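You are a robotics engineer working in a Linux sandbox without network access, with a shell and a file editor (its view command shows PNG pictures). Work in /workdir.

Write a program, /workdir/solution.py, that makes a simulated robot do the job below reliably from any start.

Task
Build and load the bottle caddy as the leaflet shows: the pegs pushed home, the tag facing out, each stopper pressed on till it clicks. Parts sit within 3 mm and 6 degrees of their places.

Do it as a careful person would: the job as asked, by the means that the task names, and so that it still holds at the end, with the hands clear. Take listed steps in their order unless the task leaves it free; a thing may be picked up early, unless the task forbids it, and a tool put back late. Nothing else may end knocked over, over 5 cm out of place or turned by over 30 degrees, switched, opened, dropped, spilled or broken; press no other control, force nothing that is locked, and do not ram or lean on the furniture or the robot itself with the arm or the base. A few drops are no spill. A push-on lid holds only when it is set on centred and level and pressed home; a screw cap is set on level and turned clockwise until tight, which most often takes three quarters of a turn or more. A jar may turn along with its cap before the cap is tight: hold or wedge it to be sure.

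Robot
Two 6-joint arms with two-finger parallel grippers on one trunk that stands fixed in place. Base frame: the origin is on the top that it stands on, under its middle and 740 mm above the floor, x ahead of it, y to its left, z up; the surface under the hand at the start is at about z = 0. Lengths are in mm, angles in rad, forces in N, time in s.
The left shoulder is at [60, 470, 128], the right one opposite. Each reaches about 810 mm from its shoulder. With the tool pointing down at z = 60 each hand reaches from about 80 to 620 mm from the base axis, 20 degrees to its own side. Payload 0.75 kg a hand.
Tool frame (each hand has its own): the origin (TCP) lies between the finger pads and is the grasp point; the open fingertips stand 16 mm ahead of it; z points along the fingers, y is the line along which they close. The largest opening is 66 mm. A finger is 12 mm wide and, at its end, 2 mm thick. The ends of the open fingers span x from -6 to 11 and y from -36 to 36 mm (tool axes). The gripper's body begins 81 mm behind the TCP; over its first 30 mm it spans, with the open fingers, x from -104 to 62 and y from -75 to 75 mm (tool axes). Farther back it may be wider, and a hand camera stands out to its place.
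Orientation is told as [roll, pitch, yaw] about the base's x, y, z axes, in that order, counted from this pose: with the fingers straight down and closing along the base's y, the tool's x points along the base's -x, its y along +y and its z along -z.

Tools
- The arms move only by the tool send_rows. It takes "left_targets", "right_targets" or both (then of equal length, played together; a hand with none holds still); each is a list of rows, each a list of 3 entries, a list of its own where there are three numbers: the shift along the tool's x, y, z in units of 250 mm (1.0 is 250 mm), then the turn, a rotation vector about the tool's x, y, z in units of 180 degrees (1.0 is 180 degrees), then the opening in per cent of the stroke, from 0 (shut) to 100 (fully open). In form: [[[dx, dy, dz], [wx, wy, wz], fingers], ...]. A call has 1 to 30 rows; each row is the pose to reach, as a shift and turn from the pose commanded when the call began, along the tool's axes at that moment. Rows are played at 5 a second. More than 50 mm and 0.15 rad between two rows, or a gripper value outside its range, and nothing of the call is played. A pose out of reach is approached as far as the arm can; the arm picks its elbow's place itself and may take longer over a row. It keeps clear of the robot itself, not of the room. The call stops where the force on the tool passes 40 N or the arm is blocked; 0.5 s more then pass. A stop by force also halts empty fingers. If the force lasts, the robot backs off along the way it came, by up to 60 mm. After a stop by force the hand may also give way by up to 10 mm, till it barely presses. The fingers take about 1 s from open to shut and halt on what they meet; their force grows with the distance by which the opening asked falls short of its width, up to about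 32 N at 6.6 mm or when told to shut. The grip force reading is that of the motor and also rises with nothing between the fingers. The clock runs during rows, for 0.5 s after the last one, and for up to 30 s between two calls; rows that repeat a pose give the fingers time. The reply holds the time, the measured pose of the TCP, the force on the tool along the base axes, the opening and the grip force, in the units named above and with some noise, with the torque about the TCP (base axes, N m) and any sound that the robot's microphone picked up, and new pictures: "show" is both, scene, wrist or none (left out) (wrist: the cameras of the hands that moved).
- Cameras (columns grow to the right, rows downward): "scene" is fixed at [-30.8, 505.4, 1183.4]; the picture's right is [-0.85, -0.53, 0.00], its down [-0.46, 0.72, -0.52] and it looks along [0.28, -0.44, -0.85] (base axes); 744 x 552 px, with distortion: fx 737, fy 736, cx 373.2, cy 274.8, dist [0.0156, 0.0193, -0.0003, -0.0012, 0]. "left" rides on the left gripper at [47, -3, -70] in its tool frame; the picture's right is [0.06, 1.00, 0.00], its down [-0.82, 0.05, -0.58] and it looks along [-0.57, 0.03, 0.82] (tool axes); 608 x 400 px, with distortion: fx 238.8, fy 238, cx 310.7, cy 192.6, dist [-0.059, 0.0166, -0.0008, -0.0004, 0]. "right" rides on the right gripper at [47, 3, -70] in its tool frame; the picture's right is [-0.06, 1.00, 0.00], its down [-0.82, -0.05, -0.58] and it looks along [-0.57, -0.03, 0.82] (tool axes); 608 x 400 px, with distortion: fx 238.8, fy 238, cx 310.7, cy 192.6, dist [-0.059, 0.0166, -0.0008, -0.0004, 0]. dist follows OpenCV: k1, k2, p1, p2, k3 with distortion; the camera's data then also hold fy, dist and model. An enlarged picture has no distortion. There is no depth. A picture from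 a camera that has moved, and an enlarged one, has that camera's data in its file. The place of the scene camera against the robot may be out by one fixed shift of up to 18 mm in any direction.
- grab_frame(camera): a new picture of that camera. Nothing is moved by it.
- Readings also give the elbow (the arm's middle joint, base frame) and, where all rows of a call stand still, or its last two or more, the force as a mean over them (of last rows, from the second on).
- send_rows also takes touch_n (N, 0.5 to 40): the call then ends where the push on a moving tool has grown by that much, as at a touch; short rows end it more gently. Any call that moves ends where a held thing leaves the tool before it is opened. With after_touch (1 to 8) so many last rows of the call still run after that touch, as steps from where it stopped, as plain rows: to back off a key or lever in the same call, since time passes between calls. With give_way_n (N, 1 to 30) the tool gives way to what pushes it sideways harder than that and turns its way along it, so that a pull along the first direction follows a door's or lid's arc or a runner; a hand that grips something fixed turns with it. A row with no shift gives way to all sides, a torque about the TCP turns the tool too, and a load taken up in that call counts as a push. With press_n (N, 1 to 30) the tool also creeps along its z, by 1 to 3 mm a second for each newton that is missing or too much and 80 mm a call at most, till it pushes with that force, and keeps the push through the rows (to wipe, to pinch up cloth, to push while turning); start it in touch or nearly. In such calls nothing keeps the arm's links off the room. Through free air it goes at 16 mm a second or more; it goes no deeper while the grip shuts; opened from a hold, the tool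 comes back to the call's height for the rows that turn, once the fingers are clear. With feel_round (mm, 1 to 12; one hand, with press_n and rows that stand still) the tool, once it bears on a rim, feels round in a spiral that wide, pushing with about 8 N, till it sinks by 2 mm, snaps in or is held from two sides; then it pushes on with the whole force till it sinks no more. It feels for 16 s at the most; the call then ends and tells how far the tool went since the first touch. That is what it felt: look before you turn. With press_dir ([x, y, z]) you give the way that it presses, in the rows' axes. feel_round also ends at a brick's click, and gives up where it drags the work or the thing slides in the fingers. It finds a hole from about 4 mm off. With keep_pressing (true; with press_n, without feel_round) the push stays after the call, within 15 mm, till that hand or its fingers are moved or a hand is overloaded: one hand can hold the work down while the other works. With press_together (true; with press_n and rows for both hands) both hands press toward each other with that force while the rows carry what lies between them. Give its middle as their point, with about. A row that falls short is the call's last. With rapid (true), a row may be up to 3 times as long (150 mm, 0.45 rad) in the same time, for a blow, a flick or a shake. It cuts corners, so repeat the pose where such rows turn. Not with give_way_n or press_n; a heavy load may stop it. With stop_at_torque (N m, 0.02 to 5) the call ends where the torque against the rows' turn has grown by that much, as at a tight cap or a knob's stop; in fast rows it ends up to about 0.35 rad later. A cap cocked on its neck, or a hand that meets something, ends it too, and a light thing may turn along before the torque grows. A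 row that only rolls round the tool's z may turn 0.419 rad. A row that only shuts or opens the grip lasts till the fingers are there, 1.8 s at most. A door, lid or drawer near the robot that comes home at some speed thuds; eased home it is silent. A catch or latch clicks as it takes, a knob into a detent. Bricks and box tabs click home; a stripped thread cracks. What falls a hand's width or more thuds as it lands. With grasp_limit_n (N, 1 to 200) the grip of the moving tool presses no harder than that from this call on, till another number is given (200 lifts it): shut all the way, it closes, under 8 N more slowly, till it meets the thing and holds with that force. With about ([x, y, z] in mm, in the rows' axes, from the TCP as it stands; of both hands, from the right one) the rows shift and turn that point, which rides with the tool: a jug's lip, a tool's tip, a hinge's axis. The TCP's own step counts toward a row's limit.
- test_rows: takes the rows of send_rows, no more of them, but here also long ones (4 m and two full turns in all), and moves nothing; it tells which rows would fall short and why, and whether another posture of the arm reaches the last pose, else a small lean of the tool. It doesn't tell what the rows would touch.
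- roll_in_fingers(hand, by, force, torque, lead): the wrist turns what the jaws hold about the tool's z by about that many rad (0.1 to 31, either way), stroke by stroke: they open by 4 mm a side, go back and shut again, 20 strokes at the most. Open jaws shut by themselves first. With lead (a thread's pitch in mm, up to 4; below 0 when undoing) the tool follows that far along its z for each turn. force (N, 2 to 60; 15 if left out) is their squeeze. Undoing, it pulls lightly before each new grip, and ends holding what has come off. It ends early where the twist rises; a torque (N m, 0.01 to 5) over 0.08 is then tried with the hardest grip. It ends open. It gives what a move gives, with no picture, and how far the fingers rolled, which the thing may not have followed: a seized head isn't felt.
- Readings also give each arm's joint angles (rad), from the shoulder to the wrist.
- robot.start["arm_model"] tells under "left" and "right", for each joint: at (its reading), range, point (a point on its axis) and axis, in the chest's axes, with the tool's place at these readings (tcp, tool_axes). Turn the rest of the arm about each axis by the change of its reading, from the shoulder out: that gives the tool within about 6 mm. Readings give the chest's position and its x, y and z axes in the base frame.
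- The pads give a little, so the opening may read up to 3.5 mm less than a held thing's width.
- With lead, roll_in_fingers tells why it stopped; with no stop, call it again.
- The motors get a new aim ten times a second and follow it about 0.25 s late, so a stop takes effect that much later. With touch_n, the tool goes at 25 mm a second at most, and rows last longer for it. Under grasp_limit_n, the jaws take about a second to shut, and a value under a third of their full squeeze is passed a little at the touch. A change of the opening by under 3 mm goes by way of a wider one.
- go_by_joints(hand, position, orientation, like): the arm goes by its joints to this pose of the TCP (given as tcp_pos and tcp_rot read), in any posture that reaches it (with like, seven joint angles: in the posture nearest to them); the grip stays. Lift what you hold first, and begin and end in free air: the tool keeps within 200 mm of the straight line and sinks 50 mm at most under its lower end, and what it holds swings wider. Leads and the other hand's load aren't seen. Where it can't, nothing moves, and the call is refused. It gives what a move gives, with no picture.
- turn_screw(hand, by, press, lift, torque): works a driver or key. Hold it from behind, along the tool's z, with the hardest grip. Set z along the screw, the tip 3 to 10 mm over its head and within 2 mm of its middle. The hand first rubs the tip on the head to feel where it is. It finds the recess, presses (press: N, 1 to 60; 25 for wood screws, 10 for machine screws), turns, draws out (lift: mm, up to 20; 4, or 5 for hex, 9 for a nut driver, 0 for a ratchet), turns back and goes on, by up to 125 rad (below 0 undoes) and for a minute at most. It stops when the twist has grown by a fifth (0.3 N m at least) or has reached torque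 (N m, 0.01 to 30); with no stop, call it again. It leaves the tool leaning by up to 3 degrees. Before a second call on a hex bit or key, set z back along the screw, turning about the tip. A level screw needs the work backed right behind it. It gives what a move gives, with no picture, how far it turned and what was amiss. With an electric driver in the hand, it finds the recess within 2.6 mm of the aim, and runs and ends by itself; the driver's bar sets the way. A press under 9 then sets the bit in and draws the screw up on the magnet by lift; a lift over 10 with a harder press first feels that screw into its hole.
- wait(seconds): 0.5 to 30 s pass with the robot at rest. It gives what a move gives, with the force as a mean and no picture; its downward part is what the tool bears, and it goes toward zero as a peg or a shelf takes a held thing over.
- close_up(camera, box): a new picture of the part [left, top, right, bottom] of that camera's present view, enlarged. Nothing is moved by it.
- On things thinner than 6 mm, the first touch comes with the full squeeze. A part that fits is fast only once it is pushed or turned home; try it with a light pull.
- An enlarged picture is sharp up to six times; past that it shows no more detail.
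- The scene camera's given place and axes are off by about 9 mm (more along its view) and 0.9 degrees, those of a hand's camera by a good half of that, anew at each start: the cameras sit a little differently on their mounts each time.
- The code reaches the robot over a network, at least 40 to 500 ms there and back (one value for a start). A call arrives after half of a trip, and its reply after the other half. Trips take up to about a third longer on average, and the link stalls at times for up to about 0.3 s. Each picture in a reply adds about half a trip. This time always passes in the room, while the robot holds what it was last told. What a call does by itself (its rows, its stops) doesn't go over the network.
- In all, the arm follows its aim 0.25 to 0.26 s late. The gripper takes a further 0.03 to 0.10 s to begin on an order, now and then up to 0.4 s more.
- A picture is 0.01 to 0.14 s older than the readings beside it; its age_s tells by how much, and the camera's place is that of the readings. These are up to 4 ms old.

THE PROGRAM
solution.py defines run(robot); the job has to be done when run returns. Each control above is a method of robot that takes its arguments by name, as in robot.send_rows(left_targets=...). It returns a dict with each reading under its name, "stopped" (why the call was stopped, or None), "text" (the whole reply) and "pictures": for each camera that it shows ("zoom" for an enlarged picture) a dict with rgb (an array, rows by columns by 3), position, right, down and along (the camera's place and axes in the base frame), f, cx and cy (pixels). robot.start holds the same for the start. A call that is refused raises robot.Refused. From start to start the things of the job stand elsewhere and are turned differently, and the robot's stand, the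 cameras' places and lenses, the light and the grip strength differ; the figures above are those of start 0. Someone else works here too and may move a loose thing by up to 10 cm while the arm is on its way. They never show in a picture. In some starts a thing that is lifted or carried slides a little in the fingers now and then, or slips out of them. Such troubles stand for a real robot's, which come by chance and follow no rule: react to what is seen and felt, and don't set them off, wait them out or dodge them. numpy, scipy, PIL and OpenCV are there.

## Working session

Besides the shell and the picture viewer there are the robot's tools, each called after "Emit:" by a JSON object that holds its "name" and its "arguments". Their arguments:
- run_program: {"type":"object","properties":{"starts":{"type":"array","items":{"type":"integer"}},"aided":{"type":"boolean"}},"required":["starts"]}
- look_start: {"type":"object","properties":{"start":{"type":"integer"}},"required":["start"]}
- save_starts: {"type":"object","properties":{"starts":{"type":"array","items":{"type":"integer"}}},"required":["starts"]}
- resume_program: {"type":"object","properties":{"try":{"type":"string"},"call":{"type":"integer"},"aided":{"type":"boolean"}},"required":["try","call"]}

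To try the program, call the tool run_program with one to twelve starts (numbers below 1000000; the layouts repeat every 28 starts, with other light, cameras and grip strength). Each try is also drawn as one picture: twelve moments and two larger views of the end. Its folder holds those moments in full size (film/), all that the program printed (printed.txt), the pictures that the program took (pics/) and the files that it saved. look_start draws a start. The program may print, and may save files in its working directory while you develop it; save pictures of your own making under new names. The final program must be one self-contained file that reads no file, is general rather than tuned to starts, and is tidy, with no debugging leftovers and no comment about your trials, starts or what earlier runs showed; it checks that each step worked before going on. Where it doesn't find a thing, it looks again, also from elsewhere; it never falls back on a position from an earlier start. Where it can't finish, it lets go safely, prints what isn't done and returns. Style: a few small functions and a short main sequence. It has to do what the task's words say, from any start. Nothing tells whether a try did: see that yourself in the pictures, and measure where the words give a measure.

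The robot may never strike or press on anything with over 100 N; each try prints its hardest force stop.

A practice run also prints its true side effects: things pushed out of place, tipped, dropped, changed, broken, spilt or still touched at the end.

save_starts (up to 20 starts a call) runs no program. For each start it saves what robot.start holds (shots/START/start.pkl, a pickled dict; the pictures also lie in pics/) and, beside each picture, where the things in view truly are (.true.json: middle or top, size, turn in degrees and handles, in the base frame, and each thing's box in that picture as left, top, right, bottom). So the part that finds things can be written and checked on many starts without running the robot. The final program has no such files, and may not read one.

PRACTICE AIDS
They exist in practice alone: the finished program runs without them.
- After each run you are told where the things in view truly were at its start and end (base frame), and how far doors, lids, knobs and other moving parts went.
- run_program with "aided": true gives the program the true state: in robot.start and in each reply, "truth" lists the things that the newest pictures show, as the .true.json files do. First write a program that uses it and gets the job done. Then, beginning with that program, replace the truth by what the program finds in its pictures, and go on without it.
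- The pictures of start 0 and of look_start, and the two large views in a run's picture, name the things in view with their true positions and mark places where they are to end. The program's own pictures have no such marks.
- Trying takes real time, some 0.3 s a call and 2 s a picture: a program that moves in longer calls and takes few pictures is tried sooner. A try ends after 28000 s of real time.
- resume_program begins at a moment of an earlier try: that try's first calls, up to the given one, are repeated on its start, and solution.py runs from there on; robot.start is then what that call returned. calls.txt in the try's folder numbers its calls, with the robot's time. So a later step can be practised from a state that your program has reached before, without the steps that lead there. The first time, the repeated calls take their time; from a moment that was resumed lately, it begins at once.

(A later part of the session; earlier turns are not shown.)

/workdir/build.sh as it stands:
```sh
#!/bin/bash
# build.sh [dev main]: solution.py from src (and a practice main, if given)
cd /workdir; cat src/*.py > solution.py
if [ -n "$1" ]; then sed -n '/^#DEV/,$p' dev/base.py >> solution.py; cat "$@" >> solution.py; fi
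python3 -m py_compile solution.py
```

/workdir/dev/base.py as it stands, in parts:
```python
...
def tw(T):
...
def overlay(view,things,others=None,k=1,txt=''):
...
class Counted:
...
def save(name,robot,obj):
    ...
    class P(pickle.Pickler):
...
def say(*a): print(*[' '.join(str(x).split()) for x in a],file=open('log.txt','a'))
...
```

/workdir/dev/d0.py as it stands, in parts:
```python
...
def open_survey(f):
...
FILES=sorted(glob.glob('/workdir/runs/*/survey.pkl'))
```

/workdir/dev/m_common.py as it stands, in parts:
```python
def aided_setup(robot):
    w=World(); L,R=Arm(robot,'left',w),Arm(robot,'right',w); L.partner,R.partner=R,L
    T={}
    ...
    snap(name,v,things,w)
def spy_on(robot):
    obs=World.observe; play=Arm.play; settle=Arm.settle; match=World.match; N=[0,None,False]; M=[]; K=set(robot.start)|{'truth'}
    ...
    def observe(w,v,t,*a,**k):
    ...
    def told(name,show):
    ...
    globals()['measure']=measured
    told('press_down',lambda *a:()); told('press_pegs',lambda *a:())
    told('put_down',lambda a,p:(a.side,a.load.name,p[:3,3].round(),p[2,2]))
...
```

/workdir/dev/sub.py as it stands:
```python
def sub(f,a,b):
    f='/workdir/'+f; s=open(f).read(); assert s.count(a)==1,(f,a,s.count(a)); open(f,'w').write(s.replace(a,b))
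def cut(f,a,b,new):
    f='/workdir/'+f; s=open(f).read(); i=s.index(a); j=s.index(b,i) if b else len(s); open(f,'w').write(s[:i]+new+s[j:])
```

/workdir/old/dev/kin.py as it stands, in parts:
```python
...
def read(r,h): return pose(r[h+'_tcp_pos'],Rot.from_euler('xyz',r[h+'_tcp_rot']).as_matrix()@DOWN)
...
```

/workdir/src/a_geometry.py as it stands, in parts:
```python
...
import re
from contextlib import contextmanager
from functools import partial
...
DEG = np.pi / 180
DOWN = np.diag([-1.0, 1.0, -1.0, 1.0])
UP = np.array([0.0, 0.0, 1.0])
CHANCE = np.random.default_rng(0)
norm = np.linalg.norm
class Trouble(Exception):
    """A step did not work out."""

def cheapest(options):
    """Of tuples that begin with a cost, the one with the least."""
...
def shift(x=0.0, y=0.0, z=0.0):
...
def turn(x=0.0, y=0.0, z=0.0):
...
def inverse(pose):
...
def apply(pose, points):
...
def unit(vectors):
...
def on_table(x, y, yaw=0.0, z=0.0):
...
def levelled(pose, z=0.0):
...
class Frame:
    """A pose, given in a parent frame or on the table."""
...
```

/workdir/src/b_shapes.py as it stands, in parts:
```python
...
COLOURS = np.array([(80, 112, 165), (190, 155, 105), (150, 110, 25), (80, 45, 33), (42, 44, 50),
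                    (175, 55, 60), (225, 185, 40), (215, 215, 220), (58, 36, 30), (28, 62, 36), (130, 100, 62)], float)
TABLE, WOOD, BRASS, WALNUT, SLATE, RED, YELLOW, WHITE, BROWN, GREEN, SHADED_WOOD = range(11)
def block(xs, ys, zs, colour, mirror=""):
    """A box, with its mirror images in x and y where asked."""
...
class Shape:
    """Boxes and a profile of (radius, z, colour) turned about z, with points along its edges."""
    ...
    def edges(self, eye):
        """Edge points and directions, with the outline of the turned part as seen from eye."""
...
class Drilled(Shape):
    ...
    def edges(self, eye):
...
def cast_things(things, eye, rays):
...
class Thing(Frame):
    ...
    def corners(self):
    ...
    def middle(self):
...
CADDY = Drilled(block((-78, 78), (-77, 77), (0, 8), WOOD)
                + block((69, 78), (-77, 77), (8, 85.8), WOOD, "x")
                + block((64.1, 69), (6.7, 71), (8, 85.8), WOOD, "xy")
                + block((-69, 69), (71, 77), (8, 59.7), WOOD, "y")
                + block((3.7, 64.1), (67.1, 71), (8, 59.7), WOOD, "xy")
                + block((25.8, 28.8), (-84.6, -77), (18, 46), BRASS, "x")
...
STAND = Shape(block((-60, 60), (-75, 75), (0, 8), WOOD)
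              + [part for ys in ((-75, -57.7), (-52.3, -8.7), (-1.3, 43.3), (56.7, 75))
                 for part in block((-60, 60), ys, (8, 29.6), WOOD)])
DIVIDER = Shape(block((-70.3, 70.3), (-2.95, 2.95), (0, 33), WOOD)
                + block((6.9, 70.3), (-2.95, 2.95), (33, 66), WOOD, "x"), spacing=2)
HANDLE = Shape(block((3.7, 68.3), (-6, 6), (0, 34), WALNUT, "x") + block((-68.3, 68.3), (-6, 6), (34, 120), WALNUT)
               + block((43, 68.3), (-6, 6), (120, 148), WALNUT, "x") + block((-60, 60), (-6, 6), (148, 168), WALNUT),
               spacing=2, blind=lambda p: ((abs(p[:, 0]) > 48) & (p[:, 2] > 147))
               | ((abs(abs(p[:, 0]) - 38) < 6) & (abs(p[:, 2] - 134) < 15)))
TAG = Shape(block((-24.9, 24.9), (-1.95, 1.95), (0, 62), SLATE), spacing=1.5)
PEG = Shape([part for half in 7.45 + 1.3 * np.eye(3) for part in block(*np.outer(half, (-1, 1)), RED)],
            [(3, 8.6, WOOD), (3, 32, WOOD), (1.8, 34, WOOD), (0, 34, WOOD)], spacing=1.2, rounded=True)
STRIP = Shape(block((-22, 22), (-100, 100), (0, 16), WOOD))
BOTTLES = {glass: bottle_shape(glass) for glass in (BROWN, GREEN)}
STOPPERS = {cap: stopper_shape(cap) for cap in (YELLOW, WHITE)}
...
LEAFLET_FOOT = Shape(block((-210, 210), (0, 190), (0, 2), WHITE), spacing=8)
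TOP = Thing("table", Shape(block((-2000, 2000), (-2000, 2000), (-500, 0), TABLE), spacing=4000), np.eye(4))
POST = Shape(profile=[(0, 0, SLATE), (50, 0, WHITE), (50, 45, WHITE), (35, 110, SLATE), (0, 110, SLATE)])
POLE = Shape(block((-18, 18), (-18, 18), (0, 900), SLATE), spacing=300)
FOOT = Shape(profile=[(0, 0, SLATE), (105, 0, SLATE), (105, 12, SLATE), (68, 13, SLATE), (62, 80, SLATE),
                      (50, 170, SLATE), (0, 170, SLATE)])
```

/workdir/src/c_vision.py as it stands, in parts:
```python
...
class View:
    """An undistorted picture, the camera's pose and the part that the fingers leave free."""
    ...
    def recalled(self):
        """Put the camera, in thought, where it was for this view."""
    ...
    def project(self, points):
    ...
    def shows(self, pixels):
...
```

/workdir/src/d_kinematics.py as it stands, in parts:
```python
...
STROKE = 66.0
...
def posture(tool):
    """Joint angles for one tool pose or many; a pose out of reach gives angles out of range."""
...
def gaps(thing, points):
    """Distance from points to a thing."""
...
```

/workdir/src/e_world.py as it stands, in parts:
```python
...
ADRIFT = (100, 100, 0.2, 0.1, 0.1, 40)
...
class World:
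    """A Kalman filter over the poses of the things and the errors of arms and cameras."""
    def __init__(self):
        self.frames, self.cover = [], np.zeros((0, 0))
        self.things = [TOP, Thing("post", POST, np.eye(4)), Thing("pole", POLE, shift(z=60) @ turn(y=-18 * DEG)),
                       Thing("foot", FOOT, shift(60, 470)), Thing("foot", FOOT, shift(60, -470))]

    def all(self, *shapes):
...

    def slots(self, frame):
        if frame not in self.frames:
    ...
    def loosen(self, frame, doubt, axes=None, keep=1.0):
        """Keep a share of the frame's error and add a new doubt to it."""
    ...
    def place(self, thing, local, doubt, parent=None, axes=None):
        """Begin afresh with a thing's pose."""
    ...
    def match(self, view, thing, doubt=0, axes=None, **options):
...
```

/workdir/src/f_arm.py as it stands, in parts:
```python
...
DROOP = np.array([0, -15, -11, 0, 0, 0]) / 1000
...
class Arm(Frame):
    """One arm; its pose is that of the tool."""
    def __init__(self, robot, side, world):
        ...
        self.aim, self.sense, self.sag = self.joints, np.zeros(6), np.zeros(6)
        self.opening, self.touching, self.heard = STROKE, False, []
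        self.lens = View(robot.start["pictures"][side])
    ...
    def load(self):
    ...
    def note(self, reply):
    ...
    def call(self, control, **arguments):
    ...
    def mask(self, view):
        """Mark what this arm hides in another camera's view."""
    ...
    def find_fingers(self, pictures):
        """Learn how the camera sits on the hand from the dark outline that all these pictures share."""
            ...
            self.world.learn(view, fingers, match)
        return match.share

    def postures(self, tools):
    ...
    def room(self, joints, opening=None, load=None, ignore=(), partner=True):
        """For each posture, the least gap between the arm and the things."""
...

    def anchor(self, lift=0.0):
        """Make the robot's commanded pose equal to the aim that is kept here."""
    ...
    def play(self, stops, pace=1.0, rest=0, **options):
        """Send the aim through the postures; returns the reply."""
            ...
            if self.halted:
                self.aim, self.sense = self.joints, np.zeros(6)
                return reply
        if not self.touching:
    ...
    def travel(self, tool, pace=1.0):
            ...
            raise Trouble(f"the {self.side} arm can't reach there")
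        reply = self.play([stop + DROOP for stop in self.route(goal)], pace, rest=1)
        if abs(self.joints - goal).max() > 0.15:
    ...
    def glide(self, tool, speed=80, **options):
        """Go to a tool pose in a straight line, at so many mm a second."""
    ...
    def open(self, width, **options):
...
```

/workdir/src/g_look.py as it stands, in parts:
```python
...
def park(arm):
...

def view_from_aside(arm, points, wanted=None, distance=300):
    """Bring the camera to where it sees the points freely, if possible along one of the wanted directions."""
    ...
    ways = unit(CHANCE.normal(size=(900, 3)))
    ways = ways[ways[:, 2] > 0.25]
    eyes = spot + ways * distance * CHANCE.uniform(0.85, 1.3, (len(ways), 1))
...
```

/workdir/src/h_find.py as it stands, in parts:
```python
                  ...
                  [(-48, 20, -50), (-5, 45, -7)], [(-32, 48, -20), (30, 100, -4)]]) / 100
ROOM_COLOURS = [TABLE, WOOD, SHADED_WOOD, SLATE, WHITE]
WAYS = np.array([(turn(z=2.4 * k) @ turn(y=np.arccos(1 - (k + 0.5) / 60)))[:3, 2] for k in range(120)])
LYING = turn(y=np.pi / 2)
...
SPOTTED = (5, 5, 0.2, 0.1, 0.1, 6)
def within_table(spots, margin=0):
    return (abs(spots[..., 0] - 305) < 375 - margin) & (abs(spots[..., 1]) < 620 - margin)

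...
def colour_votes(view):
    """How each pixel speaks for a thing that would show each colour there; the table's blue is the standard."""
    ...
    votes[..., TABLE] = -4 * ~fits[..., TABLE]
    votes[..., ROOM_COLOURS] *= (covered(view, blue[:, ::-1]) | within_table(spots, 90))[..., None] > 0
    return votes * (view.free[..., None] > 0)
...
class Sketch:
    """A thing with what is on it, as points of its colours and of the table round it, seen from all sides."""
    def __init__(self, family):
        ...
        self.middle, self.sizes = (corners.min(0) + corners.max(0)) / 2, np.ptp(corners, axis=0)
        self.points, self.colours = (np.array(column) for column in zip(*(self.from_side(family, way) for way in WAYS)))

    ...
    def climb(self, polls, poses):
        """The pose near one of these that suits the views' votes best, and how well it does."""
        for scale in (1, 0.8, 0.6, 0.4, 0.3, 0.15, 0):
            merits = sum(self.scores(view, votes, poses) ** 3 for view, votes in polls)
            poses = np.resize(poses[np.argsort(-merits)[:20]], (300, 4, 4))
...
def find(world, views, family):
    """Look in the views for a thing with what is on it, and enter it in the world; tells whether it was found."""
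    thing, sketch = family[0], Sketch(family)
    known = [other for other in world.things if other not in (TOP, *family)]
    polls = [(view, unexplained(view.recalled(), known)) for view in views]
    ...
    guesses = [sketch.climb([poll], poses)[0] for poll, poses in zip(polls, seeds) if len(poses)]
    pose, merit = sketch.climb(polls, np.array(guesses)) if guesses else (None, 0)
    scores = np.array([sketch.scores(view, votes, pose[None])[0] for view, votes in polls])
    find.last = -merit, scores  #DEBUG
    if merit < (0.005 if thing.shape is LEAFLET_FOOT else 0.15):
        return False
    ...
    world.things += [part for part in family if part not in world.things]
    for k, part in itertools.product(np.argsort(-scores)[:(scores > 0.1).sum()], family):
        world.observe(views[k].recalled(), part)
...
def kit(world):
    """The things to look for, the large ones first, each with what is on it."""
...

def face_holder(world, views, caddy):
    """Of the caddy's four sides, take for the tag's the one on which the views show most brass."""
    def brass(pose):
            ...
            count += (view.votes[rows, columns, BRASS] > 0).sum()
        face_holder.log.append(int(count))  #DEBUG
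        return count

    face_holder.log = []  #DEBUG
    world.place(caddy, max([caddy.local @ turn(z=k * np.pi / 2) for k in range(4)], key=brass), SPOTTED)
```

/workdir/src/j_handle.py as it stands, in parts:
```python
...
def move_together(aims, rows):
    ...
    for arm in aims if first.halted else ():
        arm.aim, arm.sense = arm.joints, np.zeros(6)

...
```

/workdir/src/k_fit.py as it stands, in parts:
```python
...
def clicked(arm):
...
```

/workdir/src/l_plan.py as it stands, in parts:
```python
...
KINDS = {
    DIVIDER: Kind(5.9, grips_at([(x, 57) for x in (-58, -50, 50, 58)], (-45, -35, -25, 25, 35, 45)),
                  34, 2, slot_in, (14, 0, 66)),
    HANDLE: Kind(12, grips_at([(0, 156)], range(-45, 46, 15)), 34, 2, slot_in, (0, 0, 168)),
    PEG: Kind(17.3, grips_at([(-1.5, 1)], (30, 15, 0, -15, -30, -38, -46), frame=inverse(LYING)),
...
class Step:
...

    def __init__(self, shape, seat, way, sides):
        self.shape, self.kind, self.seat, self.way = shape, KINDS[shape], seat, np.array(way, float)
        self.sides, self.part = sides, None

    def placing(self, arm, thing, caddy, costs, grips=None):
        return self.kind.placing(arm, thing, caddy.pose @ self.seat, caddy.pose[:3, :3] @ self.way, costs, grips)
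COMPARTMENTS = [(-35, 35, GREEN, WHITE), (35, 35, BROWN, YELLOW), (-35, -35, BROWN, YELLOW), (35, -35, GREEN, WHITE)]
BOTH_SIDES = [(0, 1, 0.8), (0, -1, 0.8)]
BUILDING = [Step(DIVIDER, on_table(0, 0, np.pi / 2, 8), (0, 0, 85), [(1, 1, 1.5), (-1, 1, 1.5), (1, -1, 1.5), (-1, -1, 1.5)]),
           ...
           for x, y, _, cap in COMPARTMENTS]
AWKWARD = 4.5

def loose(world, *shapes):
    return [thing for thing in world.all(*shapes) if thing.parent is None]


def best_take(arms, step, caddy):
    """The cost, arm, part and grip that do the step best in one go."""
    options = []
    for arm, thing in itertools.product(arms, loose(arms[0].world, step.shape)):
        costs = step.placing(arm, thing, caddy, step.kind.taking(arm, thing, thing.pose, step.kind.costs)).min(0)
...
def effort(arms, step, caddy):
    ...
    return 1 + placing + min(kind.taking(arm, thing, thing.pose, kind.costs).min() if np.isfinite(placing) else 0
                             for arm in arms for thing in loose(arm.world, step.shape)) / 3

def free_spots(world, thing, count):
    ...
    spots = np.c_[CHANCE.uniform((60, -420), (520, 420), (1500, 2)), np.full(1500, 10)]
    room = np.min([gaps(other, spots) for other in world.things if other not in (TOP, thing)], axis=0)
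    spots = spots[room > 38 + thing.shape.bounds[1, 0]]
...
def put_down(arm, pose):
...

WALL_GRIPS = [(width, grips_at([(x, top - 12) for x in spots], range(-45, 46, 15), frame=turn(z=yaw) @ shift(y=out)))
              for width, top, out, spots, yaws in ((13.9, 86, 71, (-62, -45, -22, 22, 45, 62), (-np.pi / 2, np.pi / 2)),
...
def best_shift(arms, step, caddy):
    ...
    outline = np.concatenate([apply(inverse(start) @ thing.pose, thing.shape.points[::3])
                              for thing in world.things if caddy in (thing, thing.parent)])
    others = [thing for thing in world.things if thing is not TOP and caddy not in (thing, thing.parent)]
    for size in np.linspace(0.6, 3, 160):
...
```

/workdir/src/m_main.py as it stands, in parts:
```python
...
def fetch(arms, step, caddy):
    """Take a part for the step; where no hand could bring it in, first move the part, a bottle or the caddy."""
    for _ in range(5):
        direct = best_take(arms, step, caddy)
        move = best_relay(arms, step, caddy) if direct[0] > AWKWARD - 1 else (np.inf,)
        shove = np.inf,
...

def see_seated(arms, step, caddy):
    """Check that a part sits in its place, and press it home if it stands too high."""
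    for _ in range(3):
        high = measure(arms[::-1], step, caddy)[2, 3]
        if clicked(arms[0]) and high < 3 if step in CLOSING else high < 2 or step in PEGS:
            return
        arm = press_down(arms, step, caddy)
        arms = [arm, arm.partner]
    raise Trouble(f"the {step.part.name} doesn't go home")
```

```bash
cd /workdir && cat > /tmp/e.py <<'E'
exec(open('/workdir/dev/sub.py').read())
f='src/h_find.py'
sub(f,'ROOM_COLOURS = [TABLE, WOOD, SHADED_WOOD, SLATE, WHITE]','ROOM_COLOURS = [colour for colour in range(len(COLOURS)) if colour not in BOTTLES]')
sub(f,'620 - margin','600 - margin'); sub(f,'within_table(spots, 90)','within_table(spots, 100)')
sub(f,'(TOP, *family)','(world.room, *family)')
cut('src/b_shapes.py','TOP = ','POST = ','''ROOM = Shape(block((-2000, 0), (-2000, 2000), (-500, 0), TABLE) + block((0, 500), (-2000, 2000), (0, 900), TABLE)
             + block((-2000, 0), (660, 2000), (0, 200), TABLE, "y"), spacing=4000)
''')
sub('src/e_world.py','''        self.things = [TOP, Thing("post", POST, np.eye(4)), Thing("pole", POLE, shift(z=60) @ turn(y=-18 * DEG)),
                       Thing("foot", FOOT, shift(60, 470)), Thing("foot", FOOT, shift(60, -470))]
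''','''        self.room, self.overhead = Thing("room", ROOM, shift(640)), None
        self.things = [self.room, Thing("post", POST, np.eye(4)), Thing("pole", POLE, shift(z=60) @ turn(y=-18 * DEG)),
                       Thing("foot", FOOT, shift(60, 470)), Thing("foot", FOOT, shift(60, -470))]
''')
sub('src/e_world.py','''    def slots(self''','''    def family(self, thing):
        return [thing] + [other for other in self.things if other.parent is thing]

    def slots(self''')
sub('src/l_plan.py','(TOP, thing)','(world.room, thing)')
sub('src/l_plan.py','''                              for thing in world.things if caddy in (thing, thing.parent)])
    others = [thing for thing in world.things if thing is not TOP and caddy not in (thing, thing.parent)]''','''                              for thing in world.family(caddy)])
    others = [thing for thing in world.things if thing not in (world.room, *world.family(caddy))]''')
sub('src/l_plan.py','''    return [thing for thing in world.all(*shapes) if thing.parent is None]''','''    return [thing for thing in world.all(*shapes) if thing.parent in (None, *world.all(STAND))]''')
sub('src/l_plan.py','''    def placing(self, arm, thing, caddy, costs''','''    def choices(self, world):
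        return [self.part] if self.part else loose(world, self.shape)

    def placing(self, arm, thing, caddy, costs''')
s=open('src/l_plan.py').read().replace('loose(arms[0].world, step.shape)','step.choices(arms[0].world)').replace('loose(arm.world, step.shape)','step.choices(arm.world)'); open('src/l_plan.py','w').write(s)
# arm: keep the aim in step after halts
g='src/f_arm.py'
sub(g,'self.opening, self.touching, self.heard = STROKE, False, []','self.opening, self.touching, self.anchored, self.heard = STROKE, False, False, []')
cut(g,'    def anchor','    def row','''    def anchor(self):
        """Make the robot's commanded pose equal to the aim that is kept here, as it is not after a halt."""
        tool = shift(z=9) @ self.read
        with suppress(self.robot.Refused):
            self.call(self.robot.go_by_joints, hand=self.side, position=tool[:3, 3].tolist(),
                      orientation=Rotation.from_matrix((tool @ DOWN)[:3, :3]).as_euler("xyz").tolist(),
                      like=list(self.reply[self.side + "_joint angles"]))
            self.aim, self.sense, self.anchored = posture(inverse(self.shoulder) @ tool), np.zeros(6), not self.halted

    def give_up_aim(self):
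        self.aim, self.sense, self.anchored = self.joints, np.zeros(6), False

''')
sub(g,'''                self.aim, self.sense = self.joints, np.zeros(6)
''','''                self.give_up_aim()
''')
sub('src/j_handle.py','arm.aim, arm.sense = arm.joints, np.zeros(6)','arm.give_up_aim()')
sub(g,'''        reply = self.play([stop + DROOP''','''        if not self.anchored:
            self.anchor()
        reply = self.play([stop + DROOP''')
sub(g,'''        return match.share
''','')
sub('src/a_geometry.py','import contextmanager','import contextmanager, suppress')
sub('src/g_look.py','distance=300):','distance=300, steepness=0.25):'); sub('src/g_look.py','ways[:, 2] > 0.25','ways[:, 2] > steepness')
sub(f,'''        face_holder.log.append(int(count))  #DEBUG
        return count

    face_holder.log = []  #DEBUG
''','''        return count + 5 * pose[:3, 0] @ former[:3, 0]

''')
sub(f,'def face_holder(world, views, caddy):','def face_holder(world, views, caddy, former):')
sub(f,'''    pose, merit = sketch.climb(polls, np.array(guesses)) if guesses else (None, 0)
    scores = np.array([sketch.scores(view, votes, pose[None])[0] for view, votes in polls])
    find.last = -merit, scores  #DEBUG
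''','''    pose, merit = sketch.climb(polls, np.array(guesses)) if guesses else (None, 0)
''')
sub(f,'''    for k, part in itertools''','''    scores = np.array([sketch.scores(view, votes, pose[None])[0] for view, votes in polls])
    for k, part in itertools''')
open(f,'a').write('''

def overhead_view(arms):
    """A picture of the fixed camera, without what the arms hide."""
    world, view = arms[0].world, View(arms[0].robot.grab_frame(camera="scene")["pictures"]["scene"])
    view.camera = world.overhead = world.overhead or world.loosen(Frame(view.told), (12, 12, 18, 1, 1, 1))
    for arm in arms:
        arm.mask(view.recalled())
    return view


def search(arms, views, family, tries=6):
    """Find a thing, looking again where the views so far show least, and first near where it was."""
    world, thing, former = arms[0].world, family[0], family[0].pose
    for attempt in range(tries + 1):
        found = find(world, views, family)
        if found and thing.shape is CADDY:
            face_holder(world, views, thing, former)
        for arm in arms:
            arm.note(arm.reply)
        if found or attempt == tries:
            return found
        spots = CHANCE.uniform((0, -540, 5), (610, 540, 5), (600, 3))
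        others = [other for other in world.things if other not in (world.room, *family)]
        spots = spots[np.min([gaps(other, spots) for other in others], axis=0) > 12]
        seen = norm(spots - former[:3, 3], axis=1) / 60 * (thing in world.things)
        for view in views:
            rays = spots - view.pose[:3, 3]
            in_sight = view.shows(view.project(spots)) & (cast_things(others, view.pose[:3, 3], rays)[0] > 1)
            seen += in_sight * 2 * view.f / norm(rays, axis=1)
        arm = min(arms, key=lambda arm: norm(arm.shoulder[:3, 3] - spots[seen.argmin()]))
        with suppress(Trouble):
            park(arm.partner)
            view_from_aside(arm, spots[seen.argmin(), None], [UP], 420, 0.8)
        views.append(arm.view(arm.robot.grab_frame(camera=arm.side)["pictures"][arm.side]))


def look_for(arm, thing):
    """Find a thing that isn't where it was."""
    arms, thing = [arm, arm.partner], thing.parent or thing
    views = [overhead_view(arms), arm.view(arm.robot.grab_frame(camera=arm.side)["pictures"][arm.side])]
    if not search(arms, views, arm.world.family(thing)):
        raise Lost(f"the {thing.name} can't be found")


def check_table(arms):
    """Look for each thing in whose place the fixed camera sees the bare table."""
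    world, view = arms[0].world, overhead_view(arms)
    bare = colour_votes(view)[..., RED] == -2
    for thing in world.all(CADDY, STAND, STRIP, PEG, *BOTTLES.values(), *STOPPERS.values()):
        points = apply(thing.pose, thing.shape.edges(np.zeros(3))[0])
        pixels = view.project(points - 4 * unit(points - thing.middle))
        columns, rows = np.round(pixels[view.shows(pixels)]).astype(int).T
        if thing.parent is None and bare[rows, columns].sum() > (0.6 if thing.shape is PEG else 0.3) * len(points):
            look_for(min(arms, key=lambda arm: norm(arm.pose[:3, 3] - thing.middle)), thing)


def take_stock(arms):
    """Look the table over, find everything on it, and learn the errors of arms and cameras on the way."""
    world, views = arms[0].world, []
    for arm in arms:
        pictures = survey(arm)
        arm.find_fingers(pictures)
        views += [arm.view(picture) for picture in pictures]
        arm.note(arm.reply)
    views.append(overhead_view(arms))
    families = kit(world)
    doubts = world.cover.copy()
    for family in families:
        needed = family[0].shape not in (STRIP, LEAFLET_FOOT)
        if not search(arms, views, family, 8 if needed else 1) and needed:
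            raise Lost(f"a {family[0].name} can't be found")
    world.cover = np.pad(doubts, (0, len(world.cover) - len(doubts)))
    things = [thing for family in families for thing in family if thing in world.things]
    for thing in things:
        world.loosen(thing, 0 if thing.parent else SPOTTED)
    for view, thing in itertools.product(views[3:] + views[:3], things):
        world.observe(view.recalled(), thing)
    for arm in arms:
        arm.note(arm.reply)
    world.room.local = shift(max(640, *(thing.corners[:, 0].max() + 50 * (thing.shape in KINDS) for thing in things)))
''')
sub('src/a_geometry.py','''def cheapest''','''class Lost(Exception):
    """A thing that the job needs is gone."""


def cheapest''')
sub('src/m_main.py','''    for _ in range(5):
        direct =''','''    for _ in range(5):
        check_table(arms)
        direct =''')
cut('src/m_main.py','def see_seated',None,'''def see_seated(arms, step, caddy):
    """Check that a part sits in its place, and press it home if it stands too high; its pose from its seat."""
    for _ in range(3):
        offset = measure(arms[::-1], step, caddy)
        if clicked(arms[0]) and offset[2, 3] < 3 if step in CLOSING else offset[2, 3] < 2 or step in PEGS:
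            return offset
        arm = press_down(arms, step, caddy)
        arms = [arm, arm.partner]
    raise Trouble(f"the {step.part.name} doesn't go home")


def recover(arm, step, caddy, regrip):
    """After trouble: draw the hand back, look for what it has lost, and put down what it shouldn't keep."""
    thing = arm.load
    if thing and arm.width < KINDS[thing.shape].width / 2 - 0.5:
        arm.world.place(thing, levelled(thing.pose), ADRIFT)
    if not arm.anchored:
        arm.anchor()
    if not arm.load and arm.opening < arm.width + 2:
        arm.open(arm.width + 16)
    if arm.room(arm.joints, load=arm.load and (thing.shape, thing.local), partner=False) < 12:
        way = caddy.pose[:3, :3] @ step.way if arm.load is step.part else 50 * UP
        arm.glide(shift(*0.8 * way) @ arm.pose if arm.load else arm.pose @ shift(z=-50), 30)
    if thing and not arm.load:
        arm.open(STROKE)
        look_for(arm, thing)
    elif thing and KINDS[thing.shape].rests and (regrip or thing is not step.part):
        set_aside(arm)


def do_step(arms, step, caddy):
    """Bring one part to its place and see that it sits there, trying again after trouble."""
    arm = arms[0]
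    for attempt in range(7):
        try:
            for hand in arms if attempt else ():
                recover(hand, step, caddy, regrip=attempt % 2 == 0)
            if step.part is None or step.part.parent is not caddy:
                arm = arm if arm.load else fetch(arms, step, caddy)
                bring_in(arm, step, caddy)
            offset = see_seated([arm, arm.partner], step, caddy)
            if step is PEGS[-1]:
                push_pegs_home(arms, caddy)
            elif step in BUILDING and step not in PEGS:
                arm.world.place(step.part, step.part.local @ inverse(offset), SEATED, caddy)
            return
        except (Trouble, arm.robot.Refused) as trouble:
            print(f"{step.name}: {trouble}")
    raise Trouble("too many attempts went wrong")


def wake(robot):
    """The two arms, raised and drawn in."""
    world = World()
    arms = [Arm(robot, side, world) for side in ("left", "right")]
    arms[0].partner, arms[1].partner = arms[::-1]
    for arm in arms:
        arm.anchor()
        arm.glide(arm.shoulder @ shift(*380 * unit((arm.pose - arm.shoulder)[:2, 3]), 200) @ DOWN, 200)
    for arm in arms:
        park(arm)
    return arms


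def retire(arms):
    """Put down what is still held and take the hands out of the way."""
    for arm in sorted(arms, key=lambda arm: arm.load is None) * 2:
        with suppress(Trouble, arm.robot.Refused):
            if arm.load:
                set_aside(arm)
            park(arm)


def run(robot):
    arms, steps = wake(robot), BUILDING + LOADING + CLOSING
    try:
        take_stock(arms)
        caddy, = arms[0].world.all(CADDY)
        steps = BUILDING + farthest_first(LOADING, arms[1], caddy) + farthest_first(CLOSING, arms[1], caddy)
        while steps:
            do_step(arms, steps[0], caddy)
            steps.pop(0)
    except (Trouble, Lost, robot.Refused) as reason:
        print(f"Stopped, as {reason}. Not done: {', '.join(step.name for step in steps)}.")
    retire(arms)
''')
h='src/l_plan.py'
sub(h,'''    def __init__(self, shape, seat, way, sides):''','''    def __init__(self, name, shape, seat, way, sides):''')
sub(h,'self.sides, self.part = sides, None','self.name, self.sides, self.part = name, sides, None')
cut(h,'BOTH_SIDES = ','AWKWARD =','''BUILDING = [Step("divider", DIVIDER, on_table(0, 0, np.pi / 2, 8), (0, 0, 85),
                 [(x, y, 1.5) for x in (1, -1) for y in (1, -1)]),
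            Step("handle", HANDLE, shift(z=8), (0, 0, 108), [(0, 1, 0.8), (0, -1, 0.8)]),
            *(Step("peg", PEG, turn(z=np.arccos(-x)) @ shift(-87, 0, 68) @ LYING, (58 * x, 0, 0),
                   [(0.2 * x, y, 1) for y in (1, -1, 0)]) for x in (-1, 1)),
            Step("tag", TAG, shift(0, -79.6, 22), (0, -15, 61), [(0.6, -1, 0.8), (-0.6, -1, 0.8)])]
PEGS = BUILDING[2:4]
LOADING = [Step("bottle", BOTTLES[glass], shift(x, y, 8), (0, 0.8 * y, 108), [(0, y, 30), (x, y, 40)])
           for x, y, glass, _ in COMPARTMENTS]
CLOSING = [Step("stopper", STOPPERS[cap], shift(x, y, 176.5), (0, 0, 60), [(0, y, 20), (x, y, 28), (x, 0, 20)])
           for x, y, _, cap in COMPARTMENTS]
''')
sub(h,'def best_take','''def farthest_first(steps, arm, caddy):
    return sorted(steps, key=lambda step: -norm((caddy.pose @ step.seat - arm.shoulder)[:3, 3]))


def best_take''')
sub(h,'WALL_GRIPS = ','''def set_aside(arm):
    """Put the held thing down on a free place."""
    thing, kind = arm.load, KINDS[arm.load.shape]
    poses = [on_table(*spot[:2], CHANCE.uniform(-np.pi, np.pi)) @ rest
             for spot in free_spots(arm.world, thing, 80) for rest in kind.rests or [np.eye(4)]]
    costs = np.array([kind.placing(arm, thing, pose, 35 * UP, np.zeros(1), inverse(thing.local)[None])[:, 0]
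                      for pose in poses])
    best, spin = np.unravel_index(costs.argmin(), costs.shape)
    put_down(arm, poses[best] @ kind.turns[spin])


WALL_GRIPS = ''')
E
python3 /tmp/e.py; cat > dev/d4.py <<'E'
exec(open('/workdir/dev/d0.py').read())
exec(open('/workdir/dev/m_common.py').read())
for k in sys.argv[1:]:
    f=FILES[int(k)] if k.isdigit() else k; w,L,R,pics,TT=open_survey(f); t0=time.time(); log=[]; start=L.robot.start; V=[]
    survey=lambda a:pics[a]
    def overhead_view(arms,real=globals().setdefault('_ov',overhead_view)):
        L.robot.grab_frame=lambda camera:start; old=[a.reply for a in arms]
        if 'parked' not in start: [a.note(start) for a in arms]
        v=real(arms); [a.note(r) for a,r in zip(arms,old)]; return v
    def search(arms,views,fam,tries,real=globals().setdefault('_se',search)):
        V[:]=views; ok=real(arms,views,fam,0); log.append('%s %.1f%s'%(fam[0].name[:2],MERIT[0],'' if ok else ' MISSING')); return True
    take_stock([L,R]); E=errors(w,TT)
    print(f[-22:-11],'%.0fs'%(time.time()-t0),*log,'| mean %.1f'%np.mean([e[1] for e in E]),*['%s %.0f/%.0f'%(n[:3],d,a) for n,d,a in E if d>6 or 3<a and n!='block'],flush=True)
    ims=[overlay(v.recalled(),w.things[5:],w.things)[:300] for v in V[:14]]
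    cv2.imwrite(f'v/s{k if k.isdigit() else ""}.png',np.vstack([np.hstack([ims[i],ims[i+7]]) for i in range(7)]))
E
cat > /tmp/e.py <<'E'
exec(open('/workdir/dev/sub.py').read())
cut('dev/m_common.py','def aided_setup','def spy_on','''MERIT=[0]
def _climb(s,*a,real=Sketch.climb):
    r=real(s,*a); MERIT[0]=r[1]; return r
Sketch.climb=_climb
def errors(w,TT):
    out=[]
    for t in w.things[5:]:
        C=[o for o in TT if o.shape is t.shape]
        if not C: continue
        o=min(C,key=lambda o:norm(o.middle-t.middle)); a=np.arccos(np.clip(o.pose[:3,2]@t.pose[:3,2],-1,1))/DEG if len(t.shape.profile) else norm(tw(inverse(o.pose)@t.pose)[3:])
        out.append((t.name,norm(o.middle-t.middle),a))
    return out
''')
E
python3 /tmp/e.py; python3 dev/d4.py 0 1 2 3 5 11 12 13 > /tmp/a & python3 dev/d4.py 6 7 8 9 10 14 15 17; wait; cat /tmp/a
```

```text
014_start13 40s st 1.5 ca 4.5 le 0.1 gr 3.5 br 3.6 gr 2.9 br 2.9 bl 4.0 pe 3.0 pe 1.9 wh 3.1 wh 0.9 ye 1.8 ye 0.4 | mean 5.0 sta 7/0 han 7/0 div 6/0 tag 7/2 peg 6/1
014_start14 35s st 1.4 ca 4.2 le 0.1 gr 5.0 br 4.3 gr 1.9 br 2.8 bl 1.2 pe 0.7 pe 0.4 wh 1.8 wh 1.1 ye 0.1 MISSING ye 0.1 MISSING | mean 2.3
014_start22 34s st 0.7 ca 5.9 le 0.0 gr 6.6 br 4.0 gr 2.1 br 3.6 bl 3.9 pe 3.1 pe 1.5 wh 3.6 wh 1.7 ye 1.6 ye 1.4 | mean 3.3
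014_start23 29s st 1.8 ca 6.7 le 0.0 gr 5.4 br 4.3 gr 2.5 br 4.0 bl 4.1 pe 2.6 pe 1.6 wh 3.1 wh 1.0 ye 2.2 ye 1.1 | mean 2.0
015_start29 37s st 1.1 ca 6.3 le 0.5 gr 4.5 br 3.7 gr 2.2 br 2.2 bl 3.5 pe 2.4 pe 2.2 wh 4.4 wh 2.0 ye 1.9 ye 1.5 | mean 4.5 sta 8/0 han 8/0 div 8/0 tag 8/2 peg 6/1
017_start30 26s st 0.8 ca 4.6 le 0.5 gr 3.6 br 5.5 gr 2.6 br 1.5 bl 2.4 pe 1.6 pe 1.3 wh 3.0 wh 2.6 ye 1.2 ye 0.3 | mean 3.2
017_start49 34s st 0.4 ca 2.9 le 0.1 gr 4.9 br 4.6 gr 2.4 br 3.6 bl 3.6 pe 1.9 pe 1.5 wh 4.0 wh 1.9 ye 1.4 ye 1.0 | mean 6.3 lea 7/0 gre 7/0 bro 8/0 gre 8/0 bro 8/0 blo 7/179 whi 6/0 whi 9/0 yel 7/0
017_start69 41s st 1.1 ca 4.6 le 0.1 gr 3.9 br 4.3 gr 2.4 br 3.9 bl 5.3 pe 2.5 pe 1.6 wh 3.9 wh 1.5 ye 1.9 ye 0.6 | mean 4.9 sta 7/0 han 7/0 div 7/0 tag 7/2 peg 6/0 peg 7/1
/010_start2 40s st 0.9 ca 5.7 le 0.6 gr 2.8 br 4.9 gr 2.1 br 2.3 bl 2.4 pe 1.8 pe 1.4 wh 3.4 wh 2.7 ye 1.6 ye 0.9 | mean 2.8
/010_start7 31s st 1.0 ca 4.6 le 0.0 gr 2.9 br 4.3 gr 1.1 br 3.6 bl 2.8 pe 2.2 pe 0.4 wh 1.7 wh 1.3 ye 0.5 ye 0.3 | mean 1.6
011_start16 39s st 1.0 ca 5.7 le 0.2 gr 1.6 br 4.5 gr 0.9 br 4.3 bl 3.2 pe 1.8 pe 1.5 wh 2.8 wh 2.5 ye 1.8 ye 1.6 | mean 2.5
/011_start3 39s st 1.5 ca 6.0 le 0.1 gr 6.5 br 2.5 gr 2.5 br 2.4 bl 4.8 pe 2.1 pe 1.5 wh 4.1 wh 1.9 ye 1.9 ye 1.3 | mean 4.3
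/014_start1 40s st 1.0 ca 6.7 le 0.6 gr 4.6 br 3.5 gr 1.5 br 2.4 bl 4.3 pe 3.3 pe 3.4 wh 5.1 wh 2.6 ye 2.2 ye 1.6 | mean 4.4 sta 8/0 han 7/0 div 8/1 tag 8/3 lea 6/1 peg 6/1
015_start41 39s st 0.9 ca 3.9 le 0.1 gr 3.1 br 4.0 gr 2.2 br 3.2 bl 4.4 pe 0.9 pe 0.8 wh 3.0 wh 0.4 ye 1.3 ye -0.8 MISSING | mean 31.2 tag 6/2 peg 6/1 whi 430/90
015_start42 39s st 1.3 ca 4.5 le 0.1 gr 5.6 br 3.9 gr 1.7 br 3.4 bl 2.3 pe 2.1 pe 2.0 wh 3.2 wh 3.0 ye 1.0 ye 0.8 | mean 3.5
015_start51 50s st 2.2 ca 6.9 le 0.0 gr 5.4 br 4.5 gr 2.4 br 3.8 bl 3.3 pe 4.0 pe 2.5 wh 3.2 wh 0.4 ye 1.6 ye 0.9 | mean 1.9
```

```bash
cd /workdir && sed -i 's/sum(self.scores(view, votes, poses) \*\* 3 for/sum(np.maximum(self.scores(view, votes, poses), -0.4) ** 3 for/' src/h_find.py && cat >> dev/d4.py <<'E'
    if os.environ.get('VEC'):
        print(*[(t.name[:3],*t.middle[:2].round().astype(int).tolist(),(t.middle-min([o for o in TT if o.shape is t.shape],key=lambda o:norm(o.middle-t.middle)).middle)[:2].round(1).tolist()) for t in w.all(STAND,CADDY,PEG,*BOTTLES.values())]); print(*[(a.parent.offsets/DEG,tw(inverse(a.mount)@a.camera.local),tw(inverse(a.shoulder)@a.base.local)) for a in (L,R)],sep='\n')
E
export VEC=1; python3 dev/d4.py 5 11 7 > /tmp/a & python3 dev/d4.py 6 10 15; wait; cat /tmp/a
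```

```text
014_start13 47s st 1.5 ca 4.5 le 0.1 gr 3.5 br 3.7 gr 2.8 br 2.8 bl 4.1 pe 3.0 pe 1.9 wh 3.2 wh 0.9 ye 1.8 ye 0.4 | mean 4.9 sta 7/0 han 7/0 div 6/0 tag 7/2 peg 6/1
('sta', 372, 309, [-6.6, 1.7]) ('cad', 313, 28, [-4.5, 1.4]) ('gre', 116, 32, [-4.5, 0.4]) ('bro', 182, -136, [-3.4, 0.8]) ('gre', 78, -159, [-3.1, 0.1]) ('bro', 307, -113, [-4.2, 1.6]) ('peg', 199, 287, [-5.8, 0.3]) ('peg', 451, 175, [-5.9, 1.9])
(array([ 0.89,  0.16, -0.1 , -1.17,  2.69, -0.06]), array([-0.16, -0.75,  4.68,  0.24,  0.02, -0.44]), array([ 0.82,  1.85, -1.1 , -0.02, -0.12,  0.  ]))
(array([ 0.19,  0.2 ,  0.27,  0.2 ,  0.49, -1.3 ]), array([ 2.66, -0.84, -3.22, -0.27, -0.16, -0.41]), array([ 0.97, -0.65, -0.14, -0.07, -0.22,  0.  ]))
015_start29 44s st 1.0 ca 6.2 le 0.5 gr 4.3 br 3.7 gr 2.2 br 2.1 bl 3.4 pe 2.3 pe 2.2 wh 4.5 wh 2.1 ye 1.9 ye 1.4 | mean 4.3 sta 8/0 han 7/0 div 8/0 tag 8/2 peg 6/1
('sta', 230, 312, [-8.1, 1.0]) ('cad', 225, 10, [-4.2, 0.3]) ('gre', 343, -202, [-1.5, 1.9]) ('bro', 439, -194, [-2.1, 2.6]) ('gre', 400, -445, [0.3, 2.7]) ('bro', 111, -125, [-3.3, -1.1]) ('peg', 268, 151, [-6.2, 1.2]) ('peg', 138, 169, [-5.5, -0.3])
(array([ 0.49,  0.57, -0.13, -0.1 ,  2.65,  2.82]), array([ 1.85, -2.66, -7.83,  0.44,  0.11, -0.32]), array([ 0.33,  0.88,  0.21, -0.11, -0.23, -0.  ]))
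(array([ 0.53, -0.4 ,  0.31,  0.73, -0.68,  0.75]), array([ 4.08,  0.57,  0.34,  0.03, -0.41,  0.37]), array([-0.12, -1.93, -0.05,  0.27,  0.43,  0.  ]))
017_start49 46s st 0.4 ca 2.9 le 0.1 gr 4.7 br 4.3 gr 2.3 br 3.2 bl 3.7 pe 1.8 pe 1.5 wh 3.9 wh 1.9 ye 1.3 ye 1.0 | mean 17.7 han 6/0 lea 196/0 gre 7/0 bro 8/0 gre 8/0 bro 8/0 blo 7/179 whi 7/0 whi 8/0 yel 6/0 yel 7/0
('sta', 332, 298, [3.6, 4.7]) ('cad', 203, 57, [4.3, 3.0]) ('gre', 389, -5, [6.1, 4.1]) ('bro', 365, -133, [6.7, 3.7]) ('gre', 439, -423, [7.4, 3.0]) ('bro', 543, -180, [6.7, 4.7]) ('peg', 111, 275, [3.8, 2.5]) ('peg', 264, 467, [2.1, 4.6])
(array([-0.71,  0.51, -0.42,  3.41,  0.04,  0.1 ]), array([ -1.83,  -3.92, -13.46,  -0.12,   0.  ,   0.29]), array([-0.36,  1.42,  1.16, -0.08,  0.08, -0.  ]))
(array([-0.52,  0.3 , -0.22,  2.76, -2.17, -1.04]), array([ 1.67,  1.46,  2.89,  0.43,  0.24, -0.05]), array([-1.15, -2.64, -0.61,  0.28,  0.05, -0.  ]))
/014_start1 48s st 1.0 ca 6.6 le 0.6 gr 4.4 br 3.5 gr 1.4 br 2.5 bl 4.2 pe 3.4 pe 3.5 wh 5.0 wh 2.5 ye 2.0 ye 1.7 | mean 4.4 sta 8/0 han 7/0 div 8/1 tag 8/3 lea 6/1 peg 6/1
('sta', 230, 313, [-7.7, 1.8]) ('cad', 225, 11, [-3.8, 1.2]) ('gre', 343, -201, [-1.0, 2.7]) ('bro', 439, -194, [-1.7, 3.5]) ('gre', 401, -445, [1.3, 3.2]) ('bro', 111, -124, [-2.9, -0.3]) ('peg', 139, 170, [-5.2, 0.7]) ('peg', 268, 152, [-5.9, 2.2])
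(array([ 0.59,  0.41,  0.22, -0.11,  2.52,  2.79]), array([-1.28,  2.94,  3.09, -0.14, -0.27, -0.24]), array([ 0.75,  1.59, -0.51, -0.1 , -0.42,  0.  ]))
(array([ 0.48, -0.19,  0.17,  0.78, -0.69,  0.66]), array([-1.18, -2.95, -6.33, -0.14, -0.2 ,  0.2 ]), array([ 0.26, -1.98,  0.12,  0.26,  0.39,  0.  ]))
015_start41 46s st 0.8 ca 4.2 le 0.1 gr 3.6 br 4.1 gr 2.6 br 3.4 bl 4.1 pe 1.8 pe 1.5 wh 2.8 wh 0.8 ye 1.4 ye 0.3 | mean 4.5 div 6/0 tag 6/2 peg 6/1
('sta', 373, 308, [-5.4, 1.4]) ('cad', 314, 28, [-4.4, 1.0]) ('gre', 117, 32, [-4.4, 0.0]) ('bro', 182, -137, [-3.3, 0.3]) ('gre', 78, -159, [-3.2, -0.4]) ('bro', 307, -114, [-4.1, 1.2]) ('peg', 199, 287, [-5.6, -0.1]) ('peg', 451, 175, [-6.0, 1.8])
(array([ 0.8 ,  0.15, -0.24, -1.17,  2.79, -0.18]), array([  5.69,   3.36, -15.54,  -0.  ,   0.47,  -0.11]), array([ 1.  ,  1.52, -0.63,  0.13,  0.05, -0.  ]))
(array([ 0.11,  0.12,  0.17,  0.32,  0.59, -1.33]), array([ 1.79, -2.63, 15.78, -0.06, -0.43, -0.14]), array([ 0.84, -0.89,  0.  , -0.17, -0.19, -0.  ]))
014_start14 43s st 2.1 ca 4.2 le 0.1 gr 5.1 br 4.2 gr 1.9 br 3.1 bl 1.6 pe 1.7 pe 1.7 wh 2.9 wh 2.2 ye 1.1 ye 1.0 | mean 2.6
('sta', 256, 178, [2.6, 0.1]) ('cad', 411, -53, [1.0, -2.3]) ('gre', 509, -330, [-0.9, -2.6]) ('bro', 353, -218, [-0.4, -1.4]) ('gre', 339, -523, [-3.4, -2.4]) ('bro', 171, -244, [-1.8, -0.3]) ('peg', 413, 307, [4.7, -0.3]) ('peg', 243, 335, [4.2, 1.2])
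(array([-0.76,  0.17, -0.12,  1.25, -1.63, -5.96]), array([ 0.81,  1.1 , -1.26,  0.02, -0.14,  0.85]), array([-0.46,  2.02,  1.54, -0.18,  0.22, -0.  ]))
(array([-0.7 , -0.09,  0.12,  0.33,  1.27, -0.07]), array([ 3.  , -0.8 , -3.2 ,  0.06,  0.05,  0.1 ]), array([ 0.59, -0.13,  0.88,  0.12,  0.28,  0.  ]))
```

```bash
cd /workdir && cat > /tmp/e.py <<'E'
exec(open('/workdir/dev/sub.py').read())
f='src/h_find.py'
sub(f,'-0.4) ** 3 for','-0.4) ** self.power for')
sub(f,'''        self.points, self.colours = (np''','''        self.power = 1 if family[0].shape is LEAFLET_FOOT else 3
        self.points, self.colours = (np''')
sub(f,'(0.005 if thing.shape is LEAFLET_FOOT else 0.15)','0.15')
cut('dev/m_common.py','    told(\'press_down\'',None,'''    told('press_down',lambda *a:()); told('press_pegs',lambda *a:()); told('set_aside',lambda *a:()); told('look_for',lambda a,t:(t.name,t.middle.round(),'c%d'%robot.n))
    told('put_down',lambda a,p:(a.side,a.load.name,p[:3,3].round(),p[2,2]))
    told('take',lambda a,t,*r:(a.side,t.name,t.middle.round(),'c%d'%robot.n))
    told('shift_caddy',lambda c,a,g,wd,m:(a.side,g[:3,3].round(),(m/[1,1,DEG]).round()))
''')
E
python3 /tmp/e.py; cat > dev/m_all.py <<'E'
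_run,_do,_stock,_survey,_ov,_print=run,do_step,take_stock,survey,overhead_view,print
def print(*a,**k):
    if not k: say('TROUBLE',*a)
    _print(*a,**k)
def run(robot):
    global do_step,take_stock,survey,overhead_view
    robot=Counted(robot); P=[]; N=[0]
    def survey(a): P.append(_survey(a)); return P[-1]
    def overhead_view(arms):
        v=_ov(arms)
        if P: pickle.dump(({**robot.start,'parked':1,'pictures':{**robot.start['pictures'],**robot.last['pictures']}},*P,[]),open('survey.pkl','wb')); P.clear()
        return v
    def take_stock(arms):
        real=find
        def f(w,v,fam): ok=real(w,v,fam); say('found' if ok else 'LOOK not found',fam[0].name,fam[0].middle.round(),'%.2f'%MERIT[0],len(v)); return ok
        globals()['find']=f; _stock(arms); pickle.dump([(t.name,t.pose,t.middle) for t in arms[0].world.things],open('stock.pkl','wb')); spy_on(robot)
        if globals().get('ONLY_STOCK'): raise Lost('only stock')
    def do_step(arms,st,c):
        say('==',N[0],st.name,robot.n,'cpu %.0f'%time.process_time()); arms[0].world.seat=st.seat; save(f'step{N[0]}',robot,(arms,[s.part for s in BUILDING+LOADING+CLOSING])); N[0]+=1
        _do(arms,st,c)
    _run(robot); say('== end',robot.n,'cpu %.0f'%time.process_time())
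E
python3 dev/d4.py 15 14 3 9 > /tmp/a & python3 dev/d4.py 8 1 13 0; wait; cat /tmp/a;  ./build.sh dev/m_common.py dev/m_all.py
```

```text
014_start22 44s st 0.5 ca 5.9 le 1.5 gr 6.5 br 3.8 gr 2.2 br 3.7 bl 3.9 pe 3.0 pe 1.5 wh 3.6 wh 1.8 ye 1.6 ye 1.3 | mean 3.5
/010_start7 44s st 0.9 ca 5.0 le 1.6 gr 3.4 br 4.4 gr 2.0 br 4.2 bl 3.7 pe 2.2 pe 1.7 wh 2.6 wh 1.7 ye 2.0 ye 1.2 | mean 1.9
015_start51 44s st 2.2 ca 6.7 le 1.2 gr 5.4 br 4.3 gr 2.5 br 3.9 bl 3.1 pe 3.8 pe 2.3 wh 3.1 wh 0.4 ye 1.7 ye 0.9 | mean 2.4
/010_start2 45s st 0.8 ca 5.3 le 4.6 gr 2.7 br 4.8 gr 2.2 br 2.3 bl 2.4 pe 1.7 pe 1.3 wh 3.2 wh 2.6 ye 1.4 ye 0.8 | mean 2.7
017_start49 45s st 0.4 ca 3.0 le 2.4 gr 5.0 br 4.6 gr 2.4 br 3.7 bl 3.7 pe 1.8 pe 1.6 wh 4.2 wh 1.8 ye 1.2 ye 1.0 | mean 5.8 lea 6/1 gre 7/0 bro 7/0 gre 8/0 bro 8/0 blo 7/179 whi 6/0 whi 8/0 yel 7/0
017_start30 41s st 0.8 ca 4.6 le 4.5 gr 4.0 br 5.6 gr 2.7 br 1.5 bl 2.4 pe 1.7 pe 1.3 wh 3.0 wh 2.6 ye 1.2 ye 0.3 | mean 3.2
/011_start3 43s st 1.5 ca 6.0 le 1.5 gr 6.4 br 2.5 gr 2.6 br 2.5 bl 4.8 pe 2.2 pe 1.5 wh 4.1 wh 1.9 ye 1.8 ye 1.2 | mean 3.8
014_start23 45s st 1.9 ca 6.8 le 1.1 gr 5.2 br 4.4 gr 2.6 br 4.0 bl 4.2 pe 2.3 pe 1.6 wh 3.1 wh 1.0 ye 2.2 ye 1.0 | mean 2.6
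```

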